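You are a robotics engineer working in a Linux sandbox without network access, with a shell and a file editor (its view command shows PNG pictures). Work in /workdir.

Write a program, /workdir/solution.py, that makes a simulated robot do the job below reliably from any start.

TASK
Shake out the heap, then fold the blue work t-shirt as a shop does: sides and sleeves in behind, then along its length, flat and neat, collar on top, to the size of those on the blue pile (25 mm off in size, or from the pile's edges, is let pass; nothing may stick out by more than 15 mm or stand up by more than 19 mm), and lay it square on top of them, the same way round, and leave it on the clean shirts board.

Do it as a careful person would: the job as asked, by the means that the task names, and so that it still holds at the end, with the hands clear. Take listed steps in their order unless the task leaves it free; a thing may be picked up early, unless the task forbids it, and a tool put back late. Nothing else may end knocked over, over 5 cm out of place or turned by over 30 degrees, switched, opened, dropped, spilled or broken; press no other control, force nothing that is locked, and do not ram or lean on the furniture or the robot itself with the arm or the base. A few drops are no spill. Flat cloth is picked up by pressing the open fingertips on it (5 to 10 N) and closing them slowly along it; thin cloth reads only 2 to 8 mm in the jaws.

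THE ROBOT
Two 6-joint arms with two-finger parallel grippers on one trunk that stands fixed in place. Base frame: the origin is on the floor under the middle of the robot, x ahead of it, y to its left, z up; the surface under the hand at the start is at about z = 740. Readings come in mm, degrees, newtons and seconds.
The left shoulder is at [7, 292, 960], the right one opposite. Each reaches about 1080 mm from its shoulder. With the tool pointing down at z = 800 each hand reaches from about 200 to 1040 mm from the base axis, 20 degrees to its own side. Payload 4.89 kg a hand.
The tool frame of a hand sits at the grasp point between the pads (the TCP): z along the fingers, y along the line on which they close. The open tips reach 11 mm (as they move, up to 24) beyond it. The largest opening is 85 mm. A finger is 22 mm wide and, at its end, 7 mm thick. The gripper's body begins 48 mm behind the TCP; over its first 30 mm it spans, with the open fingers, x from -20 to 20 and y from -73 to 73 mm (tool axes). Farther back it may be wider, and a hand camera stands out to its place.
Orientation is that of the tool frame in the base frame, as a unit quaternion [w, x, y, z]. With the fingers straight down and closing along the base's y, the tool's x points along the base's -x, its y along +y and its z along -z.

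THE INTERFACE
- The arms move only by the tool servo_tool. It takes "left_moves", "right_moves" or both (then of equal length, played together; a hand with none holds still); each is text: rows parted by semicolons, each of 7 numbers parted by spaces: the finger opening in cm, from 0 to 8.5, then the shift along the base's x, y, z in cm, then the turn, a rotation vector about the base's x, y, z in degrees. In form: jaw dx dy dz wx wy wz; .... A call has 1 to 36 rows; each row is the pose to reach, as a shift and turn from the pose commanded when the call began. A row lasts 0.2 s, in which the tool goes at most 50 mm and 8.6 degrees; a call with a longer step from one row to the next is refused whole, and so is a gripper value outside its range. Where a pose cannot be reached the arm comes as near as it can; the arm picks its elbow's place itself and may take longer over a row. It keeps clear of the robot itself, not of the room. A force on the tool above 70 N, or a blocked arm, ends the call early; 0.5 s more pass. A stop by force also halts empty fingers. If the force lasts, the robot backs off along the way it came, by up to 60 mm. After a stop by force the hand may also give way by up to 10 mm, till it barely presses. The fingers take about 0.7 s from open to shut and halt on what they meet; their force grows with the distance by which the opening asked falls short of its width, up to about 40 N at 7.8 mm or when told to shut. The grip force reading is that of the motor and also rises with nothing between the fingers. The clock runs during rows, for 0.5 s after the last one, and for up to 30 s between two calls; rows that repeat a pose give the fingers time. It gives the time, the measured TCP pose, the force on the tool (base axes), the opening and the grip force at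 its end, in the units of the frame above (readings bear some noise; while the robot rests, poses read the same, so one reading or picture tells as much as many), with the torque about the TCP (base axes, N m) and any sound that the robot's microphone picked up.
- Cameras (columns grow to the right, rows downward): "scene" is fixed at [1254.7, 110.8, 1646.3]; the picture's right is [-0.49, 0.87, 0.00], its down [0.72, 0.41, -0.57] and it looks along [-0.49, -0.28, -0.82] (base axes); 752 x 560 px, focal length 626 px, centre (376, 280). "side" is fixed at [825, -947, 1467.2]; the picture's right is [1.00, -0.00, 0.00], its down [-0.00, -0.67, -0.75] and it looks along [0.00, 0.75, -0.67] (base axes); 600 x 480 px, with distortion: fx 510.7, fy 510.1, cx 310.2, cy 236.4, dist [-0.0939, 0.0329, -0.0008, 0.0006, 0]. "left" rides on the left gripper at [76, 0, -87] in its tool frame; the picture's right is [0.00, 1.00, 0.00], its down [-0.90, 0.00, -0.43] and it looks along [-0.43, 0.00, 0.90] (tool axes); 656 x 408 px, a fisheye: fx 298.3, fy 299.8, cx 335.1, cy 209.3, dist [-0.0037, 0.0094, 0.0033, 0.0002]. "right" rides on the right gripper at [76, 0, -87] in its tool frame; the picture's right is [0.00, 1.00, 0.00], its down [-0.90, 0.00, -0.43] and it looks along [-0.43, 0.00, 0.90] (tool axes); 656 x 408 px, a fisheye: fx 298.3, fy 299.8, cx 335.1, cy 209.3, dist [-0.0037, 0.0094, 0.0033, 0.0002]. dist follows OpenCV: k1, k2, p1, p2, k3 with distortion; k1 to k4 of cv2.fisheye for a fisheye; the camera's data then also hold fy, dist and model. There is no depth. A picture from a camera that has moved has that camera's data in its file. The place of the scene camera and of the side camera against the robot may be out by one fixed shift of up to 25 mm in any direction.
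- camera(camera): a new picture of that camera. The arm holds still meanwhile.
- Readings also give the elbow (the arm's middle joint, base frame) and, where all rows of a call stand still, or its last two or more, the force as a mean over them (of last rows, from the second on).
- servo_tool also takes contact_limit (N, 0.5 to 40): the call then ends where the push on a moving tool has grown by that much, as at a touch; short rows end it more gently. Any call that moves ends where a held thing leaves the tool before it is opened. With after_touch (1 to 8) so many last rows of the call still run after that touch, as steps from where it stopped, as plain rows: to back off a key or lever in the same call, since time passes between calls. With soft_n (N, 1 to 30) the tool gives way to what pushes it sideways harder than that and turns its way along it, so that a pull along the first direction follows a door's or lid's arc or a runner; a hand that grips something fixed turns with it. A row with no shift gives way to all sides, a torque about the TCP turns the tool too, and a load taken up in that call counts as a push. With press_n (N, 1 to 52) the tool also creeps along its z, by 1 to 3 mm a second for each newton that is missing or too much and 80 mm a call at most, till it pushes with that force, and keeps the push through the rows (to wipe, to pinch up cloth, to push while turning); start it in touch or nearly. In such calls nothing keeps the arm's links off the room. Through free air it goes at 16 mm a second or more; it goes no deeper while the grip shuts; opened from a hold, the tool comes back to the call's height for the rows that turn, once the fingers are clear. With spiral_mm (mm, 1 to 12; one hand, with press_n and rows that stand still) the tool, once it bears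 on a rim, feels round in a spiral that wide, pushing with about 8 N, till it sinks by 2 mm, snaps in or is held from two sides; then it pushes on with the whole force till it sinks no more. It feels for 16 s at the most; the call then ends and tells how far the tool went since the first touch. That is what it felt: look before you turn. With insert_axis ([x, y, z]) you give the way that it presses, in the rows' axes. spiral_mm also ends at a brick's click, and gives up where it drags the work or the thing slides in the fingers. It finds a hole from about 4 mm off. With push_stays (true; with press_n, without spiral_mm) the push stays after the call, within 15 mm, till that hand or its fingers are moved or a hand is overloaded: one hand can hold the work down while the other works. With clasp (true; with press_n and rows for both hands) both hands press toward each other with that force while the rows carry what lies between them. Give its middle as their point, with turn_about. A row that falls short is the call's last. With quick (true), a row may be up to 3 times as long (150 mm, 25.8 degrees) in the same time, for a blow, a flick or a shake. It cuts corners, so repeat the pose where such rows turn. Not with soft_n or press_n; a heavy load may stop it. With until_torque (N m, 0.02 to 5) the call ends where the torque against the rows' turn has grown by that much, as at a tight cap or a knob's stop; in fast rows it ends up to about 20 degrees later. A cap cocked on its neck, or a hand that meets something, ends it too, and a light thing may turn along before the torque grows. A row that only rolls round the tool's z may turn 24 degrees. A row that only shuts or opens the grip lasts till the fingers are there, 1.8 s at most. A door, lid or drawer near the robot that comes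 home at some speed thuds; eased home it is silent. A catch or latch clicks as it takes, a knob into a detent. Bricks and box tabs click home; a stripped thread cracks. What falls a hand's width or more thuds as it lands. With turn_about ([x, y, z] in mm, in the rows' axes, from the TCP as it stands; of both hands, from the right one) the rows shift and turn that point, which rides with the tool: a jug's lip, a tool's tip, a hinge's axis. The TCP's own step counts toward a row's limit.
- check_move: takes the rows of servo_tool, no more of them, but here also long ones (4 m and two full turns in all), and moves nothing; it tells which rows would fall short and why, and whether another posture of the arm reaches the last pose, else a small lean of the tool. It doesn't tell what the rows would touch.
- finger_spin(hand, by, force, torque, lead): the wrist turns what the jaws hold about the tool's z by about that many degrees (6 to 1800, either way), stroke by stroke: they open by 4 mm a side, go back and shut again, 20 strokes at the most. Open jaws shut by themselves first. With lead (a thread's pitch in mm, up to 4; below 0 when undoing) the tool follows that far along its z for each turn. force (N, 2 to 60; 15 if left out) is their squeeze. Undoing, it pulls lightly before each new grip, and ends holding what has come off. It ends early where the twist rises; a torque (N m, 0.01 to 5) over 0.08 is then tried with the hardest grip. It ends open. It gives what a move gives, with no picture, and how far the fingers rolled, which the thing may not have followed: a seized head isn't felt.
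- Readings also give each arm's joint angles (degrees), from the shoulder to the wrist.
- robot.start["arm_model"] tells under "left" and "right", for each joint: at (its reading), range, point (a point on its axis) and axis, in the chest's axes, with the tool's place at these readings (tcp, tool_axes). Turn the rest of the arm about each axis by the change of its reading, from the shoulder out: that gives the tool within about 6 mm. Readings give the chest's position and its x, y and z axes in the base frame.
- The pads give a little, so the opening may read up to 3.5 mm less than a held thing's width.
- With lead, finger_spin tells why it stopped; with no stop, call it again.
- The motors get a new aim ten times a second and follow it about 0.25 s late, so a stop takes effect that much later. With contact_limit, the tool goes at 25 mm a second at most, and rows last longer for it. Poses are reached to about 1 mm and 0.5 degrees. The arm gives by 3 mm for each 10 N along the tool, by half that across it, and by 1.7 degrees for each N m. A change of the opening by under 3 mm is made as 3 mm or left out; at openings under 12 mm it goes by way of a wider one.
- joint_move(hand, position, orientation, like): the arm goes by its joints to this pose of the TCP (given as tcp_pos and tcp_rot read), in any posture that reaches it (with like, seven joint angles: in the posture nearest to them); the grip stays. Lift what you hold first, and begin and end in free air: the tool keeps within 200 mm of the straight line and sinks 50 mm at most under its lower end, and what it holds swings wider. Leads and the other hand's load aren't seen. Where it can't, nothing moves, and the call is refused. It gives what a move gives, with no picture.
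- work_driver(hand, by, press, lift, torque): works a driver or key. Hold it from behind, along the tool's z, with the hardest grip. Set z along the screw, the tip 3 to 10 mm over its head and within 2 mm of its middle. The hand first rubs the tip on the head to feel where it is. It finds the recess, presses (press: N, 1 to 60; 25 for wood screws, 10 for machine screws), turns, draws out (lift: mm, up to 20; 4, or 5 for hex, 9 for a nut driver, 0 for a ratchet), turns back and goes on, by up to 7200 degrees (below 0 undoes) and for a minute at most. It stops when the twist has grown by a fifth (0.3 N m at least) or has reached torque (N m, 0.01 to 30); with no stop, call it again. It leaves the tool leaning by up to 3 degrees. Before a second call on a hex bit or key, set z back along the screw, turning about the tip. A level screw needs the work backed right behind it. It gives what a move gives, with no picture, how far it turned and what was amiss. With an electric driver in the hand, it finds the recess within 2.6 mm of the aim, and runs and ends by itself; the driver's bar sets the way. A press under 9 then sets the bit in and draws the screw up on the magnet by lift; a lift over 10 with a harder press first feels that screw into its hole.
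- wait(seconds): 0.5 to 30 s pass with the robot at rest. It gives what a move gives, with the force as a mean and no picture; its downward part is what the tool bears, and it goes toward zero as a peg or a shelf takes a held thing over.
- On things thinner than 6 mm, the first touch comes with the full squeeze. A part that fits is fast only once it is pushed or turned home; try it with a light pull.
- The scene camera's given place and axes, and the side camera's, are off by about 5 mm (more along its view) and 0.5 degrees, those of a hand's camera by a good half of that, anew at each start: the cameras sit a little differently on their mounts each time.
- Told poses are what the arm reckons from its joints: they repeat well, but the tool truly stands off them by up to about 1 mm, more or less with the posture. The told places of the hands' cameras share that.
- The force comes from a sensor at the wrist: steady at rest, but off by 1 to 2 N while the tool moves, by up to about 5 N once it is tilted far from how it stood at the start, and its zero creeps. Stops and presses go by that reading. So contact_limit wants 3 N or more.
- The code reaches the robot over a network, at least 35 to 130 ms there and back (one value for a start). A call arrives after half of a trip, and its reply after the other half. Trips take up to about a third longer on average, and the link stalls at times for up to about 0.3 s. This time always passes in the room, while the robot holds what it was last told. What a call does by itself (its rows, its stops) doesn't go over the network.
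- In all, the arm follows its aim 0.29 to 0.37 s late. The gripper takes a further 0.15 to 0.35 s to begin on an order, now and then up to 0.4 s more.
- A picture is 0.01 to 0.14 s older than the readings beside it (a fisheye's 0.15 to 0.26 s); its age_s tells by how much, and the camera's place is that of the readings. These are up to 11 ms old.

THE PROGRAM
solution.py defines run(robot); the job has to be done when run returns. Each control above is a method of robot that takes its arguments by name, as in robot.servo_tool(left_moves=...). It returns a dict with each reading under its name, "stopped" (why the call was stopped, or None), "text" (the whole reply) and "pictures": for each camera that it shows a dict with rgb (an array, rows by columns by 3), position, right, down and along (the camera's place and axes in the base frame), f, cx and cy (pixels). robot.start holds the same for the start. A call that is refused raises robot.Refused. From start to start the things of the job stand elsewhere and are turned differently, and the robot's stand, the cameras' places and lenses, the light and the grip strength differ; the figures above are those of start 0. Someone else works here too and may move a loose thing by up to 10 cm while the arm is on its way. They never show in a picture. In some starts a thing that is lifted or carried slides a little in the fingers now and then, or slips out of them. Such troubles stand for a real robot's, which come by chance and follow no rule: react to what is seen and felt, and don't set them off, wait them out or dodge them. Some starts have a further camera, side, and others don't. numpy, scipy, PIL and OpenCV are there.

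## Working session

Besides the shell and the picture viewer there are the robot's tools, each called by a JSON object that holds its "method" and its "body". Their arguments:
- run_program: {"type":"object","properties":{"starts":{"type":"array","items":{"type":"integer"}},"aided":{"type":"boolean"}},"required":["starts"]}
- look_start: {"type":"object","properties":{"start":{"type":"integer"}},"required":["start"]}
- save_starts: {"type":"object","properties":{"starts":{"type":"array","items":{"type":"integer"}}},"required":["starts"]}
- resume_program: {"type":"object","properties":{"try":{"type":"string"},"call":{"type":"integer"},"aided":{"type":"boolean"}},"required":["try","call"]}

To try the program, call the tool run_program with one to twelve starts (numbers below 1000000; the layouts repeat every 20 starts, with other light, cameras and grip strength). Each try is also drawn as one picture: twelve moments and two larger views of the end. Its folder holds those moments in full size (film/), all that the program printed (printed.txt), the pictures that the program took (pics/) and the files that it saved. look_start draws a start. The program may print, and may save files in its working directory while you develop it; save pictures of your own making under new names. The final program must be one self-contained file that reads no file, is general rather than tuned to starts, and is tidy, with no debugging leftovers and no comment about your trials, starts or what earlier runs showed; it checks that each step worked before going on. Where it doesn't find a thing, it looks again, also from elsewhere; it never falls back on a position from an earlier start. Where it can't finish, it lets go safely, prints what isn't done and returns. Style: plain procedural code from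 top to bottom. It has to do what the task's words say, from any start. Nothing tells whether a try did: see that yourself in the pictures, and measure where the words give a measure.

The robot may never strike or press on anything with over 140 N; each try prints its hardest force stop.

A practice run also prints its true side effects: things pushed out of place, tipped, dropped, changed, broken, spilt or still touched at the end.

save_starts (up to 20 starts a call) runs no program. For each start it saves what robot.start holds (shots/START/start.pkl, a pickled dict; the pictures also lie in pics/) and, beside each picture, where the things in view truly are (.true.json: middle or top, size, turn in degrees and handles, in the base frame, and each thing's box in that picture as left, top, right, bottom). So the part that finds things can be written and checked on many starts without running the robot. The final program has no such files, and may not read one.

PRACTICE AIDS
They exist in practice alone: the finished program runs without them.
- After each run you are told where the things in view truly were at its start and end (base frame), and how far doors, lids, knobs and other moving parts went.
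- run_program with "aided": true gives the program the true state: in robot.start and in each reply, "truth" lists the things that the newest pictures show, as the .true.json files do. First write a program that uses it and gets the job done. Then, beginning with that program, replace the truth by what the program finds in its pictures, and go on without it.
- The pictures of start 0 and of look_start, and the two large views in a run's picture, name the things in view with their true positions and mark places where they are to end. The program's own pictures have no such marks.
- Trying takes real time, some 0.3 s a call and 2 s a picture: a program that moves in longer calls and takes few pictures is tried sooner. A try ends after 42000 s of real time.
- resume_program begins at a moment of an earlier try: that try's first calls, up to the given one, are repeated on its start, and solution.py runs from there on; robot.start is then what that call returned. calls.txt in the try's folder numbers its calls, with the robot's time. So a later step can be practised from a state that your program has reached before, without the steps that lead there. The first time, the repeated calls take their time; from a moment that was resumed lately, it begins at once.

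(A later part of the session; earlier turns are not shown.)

```bash
cd /workdir; ls; ls runs; wc -l dev/prog.py; sed -n 1,330p dev/prog.py
```

```text
dev
pics
runs
shots
sim
solution.py
start0
v
002_start0
003_start1
003_start2
003_start3
003_start4
004_start2
004_start5
005_start8
006_start0
006_start1
006_start10
006_start11
006_start2
006_start3
006_start4
006_start5
006_start6
006_start7
006_start8
006_start9
007_start100
007_start103
007_start104
007_start109
007_start112
007_start113
007_start114
007_start115
007_start116
007_start117
007_start118
007_start119
008_start100
008_start109
008_start112
008_start114
009_start100
009_start109
009_start112
009_start114
009_start120
009_start129
009_start132
009_start134
010_start109
010_start113
010_start132
011_start100
011_start103
011_start104
011_start109
011_start112
011_start113
011_start114
011_start115
011_start116
011_start117
011_start118
011_start119
012_start200
012_start201
012_start203
012_start207
012_start208
012_start209
012_start212
012_start213
012_start214
012_start215
012_start216
012_start218
013_start220
013_start221
013_start222
013_start223
013_start224
013_start225
013_start226
013_start228
013_start229
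013_start230
013_start231
013_start232
014_start240
014_start241
014_start242
014_start245
014_start246
014_start247
014_start250
014_start253
014_start255
014_start256
014_start257
014_start259
1114 dev/prog.py
"""Shake out a heaped t-shirt, fold it as a shop does and lay it on the folded pile.

Lengths are in mm and angles in degrees, all in the base frame.
"""
from types import SimpleNamespace

import cv2
import numpy as np
from scipy import ndimage
from scipy.optimize import least_squares
from scipy.spatial.transform import Rotation

HANDS = ("left", "right")
SIDE = {"left": 1, "right": -1}
OTHER = {"left": "right", "right": "left"}
X, Y, Z = np.eye(3)
TABLE = 740.0

# The arms: first joint, reach of upper arm and forearm, fingertips beyond the TCP.
BASE = {hand: np.array([60.0, 420.0 * SIDE[hand], 960.0]) for hand in HANDS}
REACH = 805.0
TIP = 24.0
DOWN = np.diag([-1.0, 1.0, -1.0])

# The cut of the shirt, as (across from its middle, down from the collar).
OUTLINE = np.array([(0, 13), (25, 11.5), (45, 8), (60, 4), (75, -5), (90, 8), (110, 18), (210, 62)])
NECK, HALF_HEM, SHIRT_LENGTH = 150.0, 237.0, 688.0
COLLAR_TIPS = 14.0     # too thin to show in a folded shirt's outline
BOARD = np.array([300.0, 390.0])

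# With its sides folded in, the shirt is to lie in a lane with this heading from hem to collar,
# the fold across it at this y: both hands then reach all the way from there to the pile.
LANE_YAW, FOLD_Y = 82.0, 355.0
TAPER = 30.0           # the hem is folded narrower, so that it stays hidden under the chest

# Pictures are redrawn as maps of the table with this grid.
CELL = 2.5
CORNER = np.array([480.0, -760.0])
GRID = (CORNER + CELL * np.moveaxis(np.mgrid[:308, :608], 0, -1)).astype(np.float32)

PINCH = 36.0      # opening from which flat cloth is pinched; half of it ends up in the jaws
PATIENCE = 520.0  # seconds after which the shirt is not spread out anew

S = SimpleNamespace()   # the robot, its last reply and what has been measured so far


class Setback(Exception):
    """A step did not work out."""


# ---------------------------------------------------------------- geometry

def vec(*values):
    return np.array(values, float)


def unit(v):
    return v / max(np.linalg.norm(v), 1e-9)


def heading(angle):
    return vec(np.cos(np.radians(angle)), np.sin(np.radians(angle)))


def azimuth(v):
    return np.degrees(np.arctan2(v[1], v[0]))


def wrap(angle):
    return (angle + 180) % 360 - 180


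def left_of(v):
    return vec(-v[1], v[0])


def turn(x, y, z):
    return cv2.Rodrigues(np.radians(vec(x, y, z)))[0]


# ---------------------------------------------------------------- arms

def spot(x, y, height, az=0.0, lean=(0, 0), jaw=0.0):
    """A waypoint: the fingertips' place and height over the table, the heading across the
    jaws, the tool's lean towards x and y, and the opening."""
    return vec(x, y, height, az, lean[0], lean[1], jaw)


def changed(base, shift=(0, 0, 0), jaw=None):
    return np.r_[base[:3] + shift, base[3:6], base[6] if jaw is None else jaw]


def stretch(hand, tcp, axes):
    """How far upper arm and forearm have to reach for this tool pose."""
    z = axes[:, 2]
    wrist = tcp - 242 * z - BASE[hand]
    offset = np.degrees(np.arcsin(134 / max(np.hypot(wrist[0], wrist[1]), 135)))
    out = heading(azimuth(wrist) + SIDE[hand] * offset)
    wrist = wrist - 100 * unit(vec(-z[2] * out[0], -z[2] * out[1], z[:2] @ out))
    return np.hypot(wrist[:2] @ out, wrist[2])


def leaning_pose(way, lean):
    axes = turn(lean[1], -lean[0], 0) @ turn(0, 0, way[3]) @ DOWN
    return way[:3] + TABLE * Z - TIP * axes[:, 2], axes


def needed_lean(hand, way, towards, most):
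    """The least further lean in this direction with which the hand reaches the waypoint."""
    def reaches(angle):
        return stretch(hand, *leaning_pose(way, way[4:6] + angle * towards)) < REACH
    if reaches(0):
        return 0.0
    low, high = 0.0, most
    if not reaches(high):
        return None
    while high - low > 0.3:
        middle = (low + high) / 2
        low, high = (low, middle) if reaches(middle) else (middle, high)
    return high


def tool_pose(hand, way):
    """The pose for a waypoint: a far one is reached by leaning outward, or nearly reached."""
    outward = unit(way[:2] - BASE[hand][:2])
    most = max(np.interp(way[2], (0, 300, 900), (50, 80, 115)) - way[4:6] @ outward, 0)
    for short in range(0, 30, 2):
        near = changed(way, np.r_[-short * outward, 0])
        lean = needed_lean(hand, near, outward, most)
        if lean is not None:
            return leaning_pose(near, way[4:6] + lean * outward)
    raise Setback(f"a place is out of the {hand} hand's reach")


def measured(hand):
    w, x, y, z = S.last[hand + "_tcp_rot"]
    return vec(*S.last[hand + "_tcp_pos"]), Rotation.from_quat([x, y, z, w]).as_matrix()


def here(hand):
    """The waypoint at which the hand stands."""
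    tcp, axes = measured(hand)
    tips = tcp + TIP * axes[:, 2] - TABLE * Z
    lean = np.degrees(np.arccos(np.clip(-axes[2, 2], -1, 1))) * unit(axes[:2, 2])
    az = azimuth(-(turn(-lean[1], lean[0], 0) @ axes)[:, 0])
    outward = azimuth(tips - BASE[hand])
    return spot(*tips, outward + wrap(az - outward), lean, S.jaw[hand])


def send(rows, **options):
    """Play rows of (opening, shift, turn) for one hand or both."""
    moves = {hand + "_moves": "; ".join(
        " ".join(f"{value:.3f}" for value in (row[0] / 10, *row[1:4] / 10, *row[4:]))
        for row in np.array(rows[hand], float)) for hand in rows}
    try:
        S.last = S.robot.servo_tool(**moves, **options)
    except S.robot.Refused as refusal:
        note("REFUSED", refusal)  # DBG
        S.last = {**S.robot.wait(seconds=0.5), "stopped": "refused"}
    for hand in rows:
        S.jaw[hand] = rows[hand][-1][0]
    log(options)  # DBG
    stop = S.last["stopped"] or ""
    if "limit" in stop or "blocked" in stop:
        raise Setback("a hand met something hard")


def sample(paths, step):
    """Tool poses along the hands' paths, a row apart, and the leg that each belongs to."""
    spin = 8.3 if step <= 48 else min(24.0, step / 4)
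    poses = {hand: [(*measured(hand), S.jaw[hand])] for hand in paths}
    start = {hand: here(hand) for hand in paths}
    legs = [0]
    for leg in range(max(map(len, paths.values()))):
        goal = {hand: path[min(leg, len(path) - 1)] for hand, path in paths.items()}
        span = max(max(np.linalg.norm((goal[hand] - start[hand])[:3]) / step,
                       np.linalg.norm((goal[hand] - start[hand])[3:6]) / spin) for hand in paths)
        count = max(1, int(np.ceil(span)))
        for share in np.arange(1, count + 1) / count:
            aim = {hand: tool_pose(hand, start[hand] + share * (goal[hand] - start[hand]))
                   for hand in paths}
            jump = {hand: (aim[hand][0] - poses[hand][-1][0], np.degrees(
                cv2.Rodrigues(aim[hand][1] @ poses[hand][-1][1].T)[0].ravel())) for hand in paths}
            parts = max(1, *(int(np.ceil(max(np.linalg.norm(shift) / (49 if step <= 48 else 140),
                                             np.linalg.norm(angle) / (8.5 if step <= 48 else 25))))
                             for shift, angle in jump.values()))
            for hand, (shift, angle) in jump.items():
                tcp, axes, _ = poses[hand][-1]
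                poses[hand] += [(tcp + shift * k / parts, turn(*angle * k / parts) @ axes,
                                 goal[hand][6]) for k in range(1, parts + 1)]
            legs += [leg] * parts
        start = goal
    return poses, legs


def move(step=45.0, rest=0, **paths):
    """Take the hands through their waypoints together, at `step` mm a row at most."""
    for _ in range(5):
        poses, legs = sample(paths, step)
        whole = len(legs) <= 37
        rows = {}
        for hand, ((tcp0, axes0, _), *ahead) in poses.items():
            ahead = (ahead + ahead[-1:] * rest)[:36]
            turns = Rotation.from_matrix([axes @ axes0.T for _, axes, _ in ahead])
            rows[hand] = [(jaw, *tcp - tcp0, *angle) for (tcp, _, jaw), angle
                          in zip(ahead, turns.as_rotvec(degrees=True))]
        send(rows, **({"quick": True} if step > 48 else {}))
        off = sum(np.linalg.norm(vec(*(pose[0] for pose in poses[hand])) - measured(hand)[0], axis=1)
                  for hand in paths)
        if whole and off[-1] < 25 and not S.last["stopped"]:
            return
        leg = legs[min(int(off[:37].argmin()) + 1, len(legs) - 1)]
        paths = {hand: path[min(leg, len(path) - 1):] for hand, path in paths.items()}
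    raise Setback("an arm did not get to its place")


def work_jaws(openings, **options):
    """Step each hand's fingers through its openings; the hair of a shift keeps each row short."""
    send({hand: [(opening, *0.6 * (k % 2 - 0.5) * measured(hand)[1][:, 0], 0, 0, 0)
                 for k, opening in enumerate(openings[hand])] for hand in openings}, **options)


def holds(hand):
    return S.jaw[hand] == 0 and S.last[hand + "_width"] > 0.8


def check_hold(*hands):
    for hand in hands:
        if not holds(hand):
            raise Setback(f"the {hand} hand lost the cloth")


def shake(hands, depth):
    send({hand: [(0, 0, 0, -depth * low, 0, 0, 0) for low in (1, 0, 1, 0, 0, 0)] for hand in hands},
         quick=True)
    check_hold(*hands)


def let_go(*hands, opening=40.0, back=45.0):
    """Open the fingers and draw them straight out of the cloth."""
    send({hand: [(opening, 0, 0, 0, 0, 0, 0)] + [(opening, *-back * share * measured(hand)[1][:, 2], 0, 0, 0)
                                                  for share in (0.25, 0.6, 1)] for hand in hands})


def pinch_spot(hand, place, az, opening=PINCH, tilt=0.0, level=0.0):
    """Both fingertips just over cloth at this level; the tool may only tilt across the jaws."""
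    across = heading(az) * np.sign(heading(az) @ (place - BASE[hand][:2]))
    way = spot(*place, level + 4 - 0.0011 * opening ** 2, az, tilt * across, opening)
    lean = needed_lean(hand, changed(way, 20 * Z), across, 36 - tilt)
    if lean is None:
        raise Setback(f"the cloth is out of the {hand} hand's reach")
    tilt += lean
    return spot(*place, way[2] + 11 * abs(np.sin(np.radians(tilt))), az, tilt * across, opening)


def pinch(**grips):
    """Pinch flat cloth; each grip begins with a place and the heading of the ridge."""
    down = {hand: pinch_spot(hand, *grip) for hand, grip in grips.items()}
    move(70, **{hand: [changed(way, up * Z) for up in (80, 30, 8, 0)] for hand, way in down.items()})
    for _ in range(2):
        shares = np.r_[1, np.linspace(1, 0, 1 + round(max(way[6] for way in down.values()) / 6))]
        work_jaws({hand: way[6] * shares for hand, way in down.items()}, press_n=VAR.get("force", 7))
        send({hand: [(0, 0, 0, 0.7 * k, 0, 0, 0) for k in range(1, 6)] for hand in down})
        down = {hand: way for hand, way in down.items() if not holds(hand)}
        if not down:
            return
        move(**{hand: [changed(way, 15 * Z, jaw=0), changed(way, 16 * Z), changed(way, 17 * Z),
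                       changed(way, 18 * Z), way] for hand, way in down.items()})
    raise Setback("the fingers did not catch the cloth")


# ---------------------------------------------------------------- seeing

def redraw(picture, points):
    """The colours that a hand camera's picture has at these points of the room."""
    frame = np.array([picture["right"], picture["down"], picture["along"]], np.float32)
    x, y, z = np.moveaxis((np.float32(points) - np.float32(picture["position"])) @ frame.T, -1, 0)
    radius = np.hypot(x, y) + 1e-6
    angle = np.arctan2(radius, z)
    scale = angle * np.polyval(np.float32([*picture["dist"][::-1], 1]), angle * angle) / radius
    columns, rows = picture["cx"] + picture["f"] * x * scale, picture["cy"] + picture["fy"] * y * scale
    return np.float32(cv2.remap(np.ascontiguousarray(picture["rgb"]), np.float32(columns),
                                np.float32(rows), cv2.INTER_LINEAR))


def blur(values, radius):
    return cv2.GaussianBlur(values, (0, 0), radius)


def relative(rgb):
    """Colours taken relative to the bright, plain table or wall behind things."""
    some = rgb[::4, ::4].reshape(-1, 3)
    light = some.min(axis=1)
    return rgb / np.maximum(np.median(some[light >= 0.6 * np.percentile(light, 90)], axis=0), 1)


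def colours(picture, height=0.0):
    """A picture as a map of the level plane at this height over the table."""
    return relative(redraw(picture, np.dstack([GRID, np.full(GRID.shape[:2], TABLE + height, np.float32)])))


def photo(hand):
    reply = S.robot.camera(camera=hand)
    log("photo " + hand, reply)  # DBG
    return {**reply["pictures"][hand], "position": vec(*reply["pictures"][hand]["position"])}


def blueness(tone):
    return (tone[..., 2] - tone[..., 0]) / (tone[..., 2] + tone[..., 0] + 0.1)


def cloth_in(tone):
    """Where the blue cloth is; the arms' light blue caps are brighter than it."""
    blue = blueness(tone) > 0.135
    caps = cv2.morphologyEx(np.uint8((blueness(tone) > 0.2) & (tone[..., 1] > 1.05)),
                            cv2.MORPH_OPEN, np.ones((5, 5), np.uint8))
    return blue & (cv2.dilate(caps, np.ones((15, 15), np.uint8)) == 0) & (tone[..., 2] > 0.2)


def patches(mask, least=4000.0):
    """The mask's connected patches with their holes filled, largest first."""
    mask = cv2.morphologyEx(np.uint8(mask), cv2.MORPH_OPEN, np.ones((3, 3), np.uint8))
    rims = cv2.findContours(mask, cv2.RETR_EXTERNAL, cv2.CHAIN_APPROX_NONE)[0]
    rims = sorted((rim for rim in rims if cv2.contourArea(rim) * CELL ** 2 > least),
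                  key=cv2.contourArea, reverse=True)
    return [cv2.drawContours(np.zeros_like(mask), [rim], 0, 1, -1) > 0 for rim in rims]


def area(mask):
    return np.count_nonzero(mask) * CELL ** 2
```

```bash
cd /workdir; sed -n 330,730p dev/prog.py
```

```text
    return np.count_nonzero(mask) * CELL ** 2


def rim_of(patch):
    rim = max(cv2.findContours(np.uint8(patch), cv2.RETR_EXTERNAL, cv2.CHAIN_APPROX_NONE)[0], key=len)
    return CORNER + CELL * rim[:, 0, ::-1]


def depth_map(patch):
    """How far inside the patch each cell lies; below zero outside."""
    inside, outside = (cv2.distanceTransform(np.uint8(part), cv2.DIST_L2, 5) for part in (patch, ~patch))
    return CELL * np.where(patch, inside - 0.5, 0.5 - outside)


def read(values, points):
    cells = np.moveaxis((np.asarray(points) - CORNER) / CELL, -1, 0)
    return ndimage.map_coordinates(values, cells, order=1, mode="nearest")


def weave(picture):
    """A picture of the fine grain of things, and of where the dark fingers do not hide them."""
    tone = relative(np.float32(picture["rgb"]))
    grey = np.log(tone.mean(axis=-1) + 0.04)
    clear = cv2.erode(np.float32((blur(blueness(tone), 1) > 0.1) | (tone[..., 1] > 0.6)), np.ones((5, 5)))
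    grain = np.tanh((blur(grey, 0.7) - blur(grey, 3)) / 0.015)
    return {**picture, "rgb": np.dstack([grain * clear, clear])}


def relief(pictures, middle, yaw, size, levels):
    """Points on the surface within a rectangle: at each, the level at which the pictures agree."""
    along, across = np.meshgrid(*(np.arange(-side / 2, side / 2, 1.5) for side in size), indexing="ij")
    plane = middle + along[..., None] * heading(yaw) + across[..., None] * left_of(heading(yaw))
    weaves = [weave(picture) for picture in pictures]
    agreement = []
    for level in levels:
        points = np.dstack([plane, np.full(along.shape, TABLE + level)])
        grain, clear = np.moveaxis([redraw(picture, points) for picture in weaves], -1, 0)
        count = clear.sum(axis=0)
        agreement.append(blur(grain.sum(axis=0) ** 2 - (grain ** 2).sum(axis=0), 5)
                         / (blur((count - 1).clip(0) * (grain ** 2).sum(axis=0), 5) + 0.1))
    heights = ndimage.median_filter(levels[np.argmax(agreement, axis=0)], 9)
    sure = np.max(agreement, axis=0) > 0.35
    chart(np.where(sure, heights, np.nan))  # DBG
    if sure.mean() < 0.3:
        raise Setback("the pictures do not show the cloth's height")
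    return plane[sure], heights[sure]


def close_views(hand, middle, yaw, level):
    """Four pictures from just above a folded shirt."""
    ahead = -SIDE[hand] * heading(yaw)
    pictures = []
    for along, across in ((15, -55), (15, 55), (-125, 55), (-125, -55)):
        place = middle + along * ahead + across * left_of(ahead)
        move(75, rest=2, **{hand: [spot(*place, level + 220, azimuth(ahead), jaw=85)]})
        pictures.append(photo(hand))
    return pictures


def over_table(y):
    """A waypoint from which a hand's camera overlooks the table at y."""
    return spot(S.edge + 20, y, 440, 0, (20, 0), 85)


def see_shirt(overhang=-3.0, **views):
    """Go to the hands' lookouts and return the shirt's patch and the colour map."""
    move(75, rest=2, **{hand: [over_table(y)] for hand, y in views.items()})
    for _ in range(2):
        maps = [colours(photo(hand)) for hand in views]
        nearer = np.abs(GRID[..., 1:] - vec(*views.values())).argmin(axis=-1)
        tone = np.where(nearer[..., None] == 0, maps[0], maps[-1])
        on_table = (GRID[..., 0] > S.edge + 3) | (GRID[..., 0] > S.edge - overhang) & (tone[..., 2] > 0.55)
        found = patches(cloth_in(tone) & on_table & (GRID[..., 1] > S.clear))
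        if found:
            show(tone, found[0])  # DBG
            return found[0], tone
        move(75, rest=2, **{hand: [changed(over_table(y), 60 * Z)] for hand, y in views.items()})
    raise Setback("the shirt is not in sight")


def end_of(patch, towards, inset=22.0):
    """A place just inside the patch's end in this direction."""
    points = GRID[patch].astype(float)
    end = points[(points @ towards).argmax()]
    inward = unit(points[np.linalg.norm(points - end, axis=1) < 70].mean(axis=0) - end)
    place = end + inset * inward
    place[0] = max(place[0], S.edge + 28)
    mark(place)  # DBG
    return place


def lowest_in(picture, axis):
    """The lowest end of the cloth that hangs round the upright line through `axis`: where the
    camera's ray to it crosses the upright plane through that line."""
    eye = picture["position"]
    side = np.r_[left_of(unit(axis - eye[:2])), 0]
    rise, across = CELL * np.mgrid[-20:100, -70:71]
    points = np.r_[axis, eye[2]] + rise[..., None] * Z + across[..., None] * side
    tone = blur(relative(redraw(picture, points)), 0.8)
    cloth = (tone[..., 2] > 1.14 * tone[..., 0] + 0.008) & (tone[..., 0] < 0.4)
    found = [patch for patch in patches(cloth, 1200) if rise[patch].max() > 40]
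    glance(tone, found)  # DBG
    if not found:
        return None
    cloth = np.any(found, axis=0)
    band = cloth & (rise <= rise[cloth].min() + 22)
    parts = ndimage.label(band)[0]
    end = points[parts == parts[band][0]]
    return vec(*end[:, :2].mean(axis=0), end[:, 2].min())


def find_collar(patch):
    """Fit neck and shoulders to the patch's rim: the collar's middle, the way down the shirt,
    and the mean distance by which the rim differs."""
    across = np.linspace(-130, 130, 41)
    down = np.interp(np.abs(across), *OUTLINE.T)
    depth = depth_map(patch)

    def misfit(middle, axis):
        side = axis[..., ::-1] * (-1, 1)
        return read(depth, middle[..., None, :] + across[:, None] * side[..., None, :]
                    + down[:, None] * axis[..., None, :])

    rim = rim_of(patch)
    run = np.r_[0, np.cumsum(np.linalg.norm(np.diff(np.vstack([rim, rim]), axis=0), axis=1))]
    other = rim[np.searchsorted(run, run[:len(rim)] + 1.09 * NECK) % len(rim)]
    middles, chords = (rim + other) / 2, other - rim
    axes = chords[:, ::-1] * (-1, 1) / (np.linalg.norm(chords, axis=1, keepdims=True) + 1e-6)
    axes[read(depth, middles + 50 * axes) < read(depth, middles - 50 * axes)] *= -1
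    middles += 4 * axes
    best = np.minimum(np.abs(misfit(middles, axes)), 15).mean(axis=1).argmin()
    fit = least_squares(lambda p: misfit(p[:2], heading(p[2])), [*middles[best], azimuth(axes[best])],
                        loss="soft_l1", diff_step=1e-3, max_nfev=15)
    error = np.minimum(np.abs(fit.fun), 15).mean()
    note("collar", fit.x.round(), "error", round(error, 2))  # DBG
    mark(*(fit.x[:2] + across[:, None] * left_of(heading(fit.x[2])) + down[:, None] * heading(fit.x[2])), size=0)  # DBG
    return SimpleNamespace(middle=fit.x[:2], axis=heading(fit.x[2]), error=error)


def near_side(axis):
    """The direction across the shirt that points to the robot."""
    return left_of(axis) * np.sign(axis[1])


def shoulder_grip(patch, collar, widest):
    """A grip just inside the near shoulder's edge, at most this far from the shirt's middle."""
    side = near_side(collar.axis)
    for across in np.arange(widest, 85, -10):
        down = np.interp(across, *OUTLINE.T) + np.arange(-45.0, 46)
        line = collar.middle + across * side + down[:, None] * collar.axis
        inside = read(np.float32(patch), np.vstack([line, line[-1] + 22 * side])) > 0.5
        place = line[inside[:-1].argmax()] + 18 * collar.axis
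        if not inside[0] and inside[-2:].all() and place[0] > S.edge + 22:
            mark(place)  # DBG
            return place, azimuth(collar.axis)
    return None


def find_hem_corner(patch, collar):
    """The near corner of the hem, with the directions along the hem and up the side."""
    middle, axis = collar.middle, collar.axis
    rim = rim_of(patch)
    corner = rim[(rim @ (axis + near_side(axis))).argmax()]
    if not 0.85 < np.linalg.norm(corner - middle) / SHIRT_LENGTH < 1.18:
        return None
    ahead = (rim - corner) @ (axis - near_side(axis))
    gap = np.linalg.norm(rim - corner, axis=1)
    lines = []
    for part in (ahead > 0, ahead < 0):
        points = rim[part & (gap > 30) & (gap < 150)]
        if len(points) < 15:
            return None
        dx, dy, x, y = cv2.fitLine(np.float32(points), cv2.DIST_HUBER, 0, 0.01, 0.01).ravel()
        lines.append((vec(x, y), vec(dx, dy) * np.sign(vec(dx, dy) @ (vec(x, y) - corner))))
    (on_hem, hem), (on_side, side) = lines
    if abs(hem @ side) > 0.5:
        return None
    meet = on_hem + hem * np.linalg.solve(np.c_[hem, -side], on_side - on_hem)[0]
    flaw = max(np.linalg.norm(meet - corner) - 10, 0) + abs(
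        np.linalg.norm(meet - middle) - np.hypot(HALF_HEM, SHIRT_LENGTH)) / 2
    note("hem corner", corner.round(), meet.round(), "hem", round(azimuth(hem)), "side", round(azimuth(side)), "from collar", round(np.linalg.norm(meet - middle)), "flaw", round(flaw))  # DBG
    mark(meet, meet + 100 * hem, meet + 100 * side)  # DBG
    return SimpleNamespace(seen=corner, place=meet, hem=hem, side=side, flaw=flaw)


def print_on(patch, tone):
    """The middle of the white print on the shirt's front, if it is in view."""
    white = (depth_map(patch) > 15) & (blueness(tone) < 0.1) & (tone[..., 0] > 0.9)
    return GRID[white].mean(axis=0) if area(white) > 400 else None


def lies_under(hand, place, az):
    """Whether cloth has stayed on the table at the place from which the hand has lifted some."""
    along, across = np.mgrid[-8:15:2, -5:26:2]
    points = place + along[..., None] * heading(az) - across[..., None] * left_of(heading(az))
    picture = photo(hand)
    tone = redraw({**picture, "rgb": relative(np.float32(picture["rgb"]))},
                  np.dstack([points, np.full(along.shape, TABLE)]))
    note("under", (blueness(tone) > 0.135).mean().round(2), np.percentile(blueness(tone), [10, 30, 50, 90]).round(2))  # DBG
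    return np.mean(blueness(tone) > 0.135) > 0.8


def pile_and_rest(tone, start):
    """The blue patch that has the wooden board round it, and the other patches."""
    wood = (blueness(tone) < -0.12) & (tone[..., 0] > 0.8) & (GRID[..., 0] > start)
    beside_wood = cv2.dilate(np.uint8(wood), np.ones((9, 9), np.uint8)) > 0
    found = patches(cloth_in(tone) & (GRID[..., 0] > start))
    touch = [np.count_nonzero(patch & beside_wood) for patch in found]
    if not found or max(touch) < 30:
        return None, found
    return found.pop(int(np.argmax(touch))), found


def box_of(patch, yaw):
    """Middle, heading (the one nearest to `yaw`), length and width of a patch's rectangle."""
    middle, size, angle = cv2.minAreaRect(np.float32(rim_of(patch)))
    quarters = round(wrap(yaw - angle) / 90)
    length, width = size[::-1] if quarters % 2 else size
    return SimpleNamespace(middle=vec(*middle), yaw=wrap(angle + 90 * quarters),
                           length=length + CELL / 2, width=width + CELL / 2)


def pile_from_above(picture, height):
    """The rectangle of the pile's top at this height, headed towards its collar, and its print."""
    tone = colours(picture, height)
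    lit = tone[..., 2] > 0.55
    found = [patch for patch in patches(cloth_in(tone) & lit, 60000)
             if np.linalg.norm(GRID[patch].mean(axis=0) - S.pile.middle) < 170]
    if not found:
        raise Setback("the pile is not in sight")
    show(tone, found[0])  # DBG
    box = box_of(found[0], S.pile.yaw)
    box.length += COLLAR_TIPS
    box.middle += COLLAR_TIPS / 4 * heading(box.yaw)
    box.rim, box.print = rim_of(found[0]), print_on(found[0], tone)
    note("pile", round(height), box.middle.round(1), round(box.yaw, 1), round(box.length), round(box.width), box.print)  # DBG
    return box


def over_pile(**left):
    x, y = S.pile.middle
    move(75, rest=2, right=[spot(min(x - 20, 900), y + 10, 400, 90, jaw=85)], **left)
    return photo("right")


def find_edge(tone):
    """The x at which the table begins."""
    bare = (tone.min(axis=-1) > 0.6)[:, np.abs(GRID[0, :, 1]) < 450].mean(axis=1) > 0.4
    return float(GRID[bare.argmax(), 0, 0])


def survey():
    """Look the table over: its near edge, and where the pile is."""
    for up in (0, 80):
        move(75, rest=2, left=[spot(560, 480, 440 + up, 0, (20, 0), 85)],
             right=[spot(560, -150, 460 + up, 0, (18, 0), 85)])
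        tone = colours(photo("right"))
        S.edge = find_edge(tone)
        pile, rest = pile_and_rest(tone, S.edge + 3)
        if pile is not None:
            show(tone, pile)  # DBG
            return pile
    raise Setback("the pile is not in sight")


def measure_pile(patch):
    """Measure the pile from above: its height, its rectangle and the room that it leaves."""
    S.pile = box_of(patch, 0)
    picture = over_pile()
    pile = pile_from_above(picture, 35)
    pictures = close_views("right", pile.middle, pile.yaw, 40)
    level = np.median(relief(pictures, pile.middle, pile.yaw, (240, 180), np.arange(0.0, 120, 2))[1])
    S.rim, S.top = level - 7, level + 9
    S.pile = pile_from_above(picture, S.rim)
    S.size = S.pile.length, S.pile.width
    S.clear = S.pile.middle[1] + np.abs(heading(S.pile.yaw)) @ BOARD / 2 + 14
    S.hem_y = max(-90.0, S.clear + 30)
    note("edge", S.edge, "top", S.top, "clear", S.clear)  # DBG


# ---------------------------------------------------------------- shaking out

def radial(hand, place):
    return azimuth(place - BASE[hand][:2])


def grab_heap(patch):
    """Take a handful from the middle of the heap, deeper at each try; returns the hand."""
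    depth = blur(depth_map(patch), 8)
    inner = GRID[depth > 0.6 * depth.max()]
    place = inner[(np.linalg.norm(inner - GRID[patch].mean(axis=0), axis=1)
                   + 2 * np.maximum(inner[:, 0] - S.edge - 350, 0)).argmin()]
    hand = "right" if np.linalg.norm(place - BASE["right"][:2]) < 990 else "left"
    place = place + 0.07 * (measured(hand)[0][:2] - (110, 0) - place)
    mark(place)  # DBG
    aside = {OTHER[hand]: [over_table(-500 * SIDE[hand])]}
    for height in (75, 45):
        move(70, **aside, **{hand: [spot(*place, up, radial(hand, place), jaw=40)
                                    for up in (180, height + 15, height)]})
        work_jaws({hand: [0] * 5})
        if holds(hand):
            return hand
    pinch(**{hand: (place, radial(hand, place), 50)})
    return hand


def pinch_near_end(patch):
    """Take the end that lies nearest: a sleeve with the left hand, or with the right one a corner
    of the hem, which trails less far. Returns the hand."""
    place = end_of(patch, vec(-1, 0))
    hand = "left" if place[0] < S.edge + 117 else "right"
    if holds("right"):
        let_go("right", opening=85)
    move(75, **{hand: [over_table(place[1])], OTHER[hand]: [over_table(-560 * SIDE[hand] + 120)]})
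    pinch(**{hand: (place, radial(hand, place), 50)})
    return hand


def hanging(hand, height):
    """A waypoint from which the shirt hangs over the table where the other hand gets at it."""
    return spot(S.edge + 60, 100 * SIDE[hand], height, -45 * SIDE[hand])


def facing(hand, place, angle, back, up):
    """A waypoint with the open hand level and pointing at this place, from the hand's own side."""
    az = -SIDE[hand] * angle
    return spot(*place[:2] - back * heading(az), place[2] - TABLE + up, az, 90 * heading(az), 85)


def side_view(hand, place):
    """A waypoint from which the hand's camera sees this place from well to the side."""
    return changed(facing(hand, place, 48, 0, 50), (45, 200 * SIDE[hand], 0))


def sight(hand, axis):
    """The place of the hand's camera and the hanging shirt's lowest end as seen from there."""
    picture = photo(hand)
    return picture["position"], lowest_in(picture, axis)


def take_lowest(hand, drop):
    """Shake the shirt from the other hand, and take the end that then hangs lowest, expected
    `drop` below it. Returns the distance between the hands."""
    holder = OTHER[hand]
    top = hanging(holder, min(drop + 260, 930))
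    end = vec(*top[:2], TABLE + top[2] - drop)
    move(65, **{holder: [top], hand: [changed(side_view(hand, end), (0, 70 * SIDE[hand], 0))]})
    shake([holder], 120)
    bite, depth = 22, 20
    for _ in range(6):
        lift = np.clip(TABLE + 190 - end[2], 0, 940 - top[2])
        top, end = changed(top, lift * Z), vec(*top[:2], max(end[2] + lift, TABLE + 150))
        move(60, rest=2, **{holder: [top], hand: [side_view(hand, end)]})
        check_hold(holder)
        first_eye, first = sight(hand, end[:2])
        if first is None or abs(first[2] - end[2] - 25) > 65:
            end[2] = end[2] + 120 if first is None else first[2] - 15
            continue
        move(65, rest=2, **{hand: [facing(hand, first, 35, 170, 55)]})
        eye, second = sight(hand, first[:2])
        if second is None:
            continue
        share = np.linalg.solve(np.c_[second - eye, first_eye - first][:2], (first_eye - eye)[:2])[0]
        end = eye + np.clip(share, 0.6, 1.5) * (second - eye)
        note("end", end.round(), "share", round(share, 2))  # DBG
        move(40, **{hand: [facing(hand, end, 35, back, bite) for back in (90, -depth)]})
        peek(hand)  # DBG
        work_jaws({hand: [0] * 5})
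        if holds(hand):
            return np.linalg.norm(here(hand)[:3] - here(holder)[:3])
        move(**{hand: [changed(here(hand), jaw=85), facing(hand, end, 35, 170, 24)]})
        bite, depth = bite + 10, 70 - depth
    raise Setback("the shirt's lowest end could not be taken")


def hand_over(hand, length):
    """This hand raises its end of the shirt while the other lowers its own and lets go."""
    giver = OTHER[hand]
    ways = [changed(hanging(hand, 430), (0, -80 * SIDE[hand], 0)), hanging(hand, 640)]
    move(65, **{hand: ways, giver: [spot(S.edge + 60, way[1] + 0.63 * length * SIDE[giver], way[2] + up * length,
                                         -60 * SIDE[giver]) for way, up in zip(ways, (0.55, -0.35))]})
    check_hold(hand)
    let_go(giver, opening=85, back=70)


def shake_out(patch):
    """Pick the shirt up and pass it from hand to hand by its lowest end, until it is held by
    opposite corners. Returns the distance between them."""
    heaped = not holds("right") and area(patch) < 150000
    holder, drop = (grab_heap(patch), 470) if heaped else (pinch_near_end(patch), 740)
    move(70, **{holder: [changed(here(holder), 220 * Z)]})
    for _ in range(4):
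        length = take_lowest(OTHER[holder], drop)
        note("length", round(length))  # DBG
        if length > 570 and drop > 700:
            return length
        holder, drop = OTHER[holder], 740
        hand_over(holder, length)
    raise Setback("the shirt did not come loose")
```

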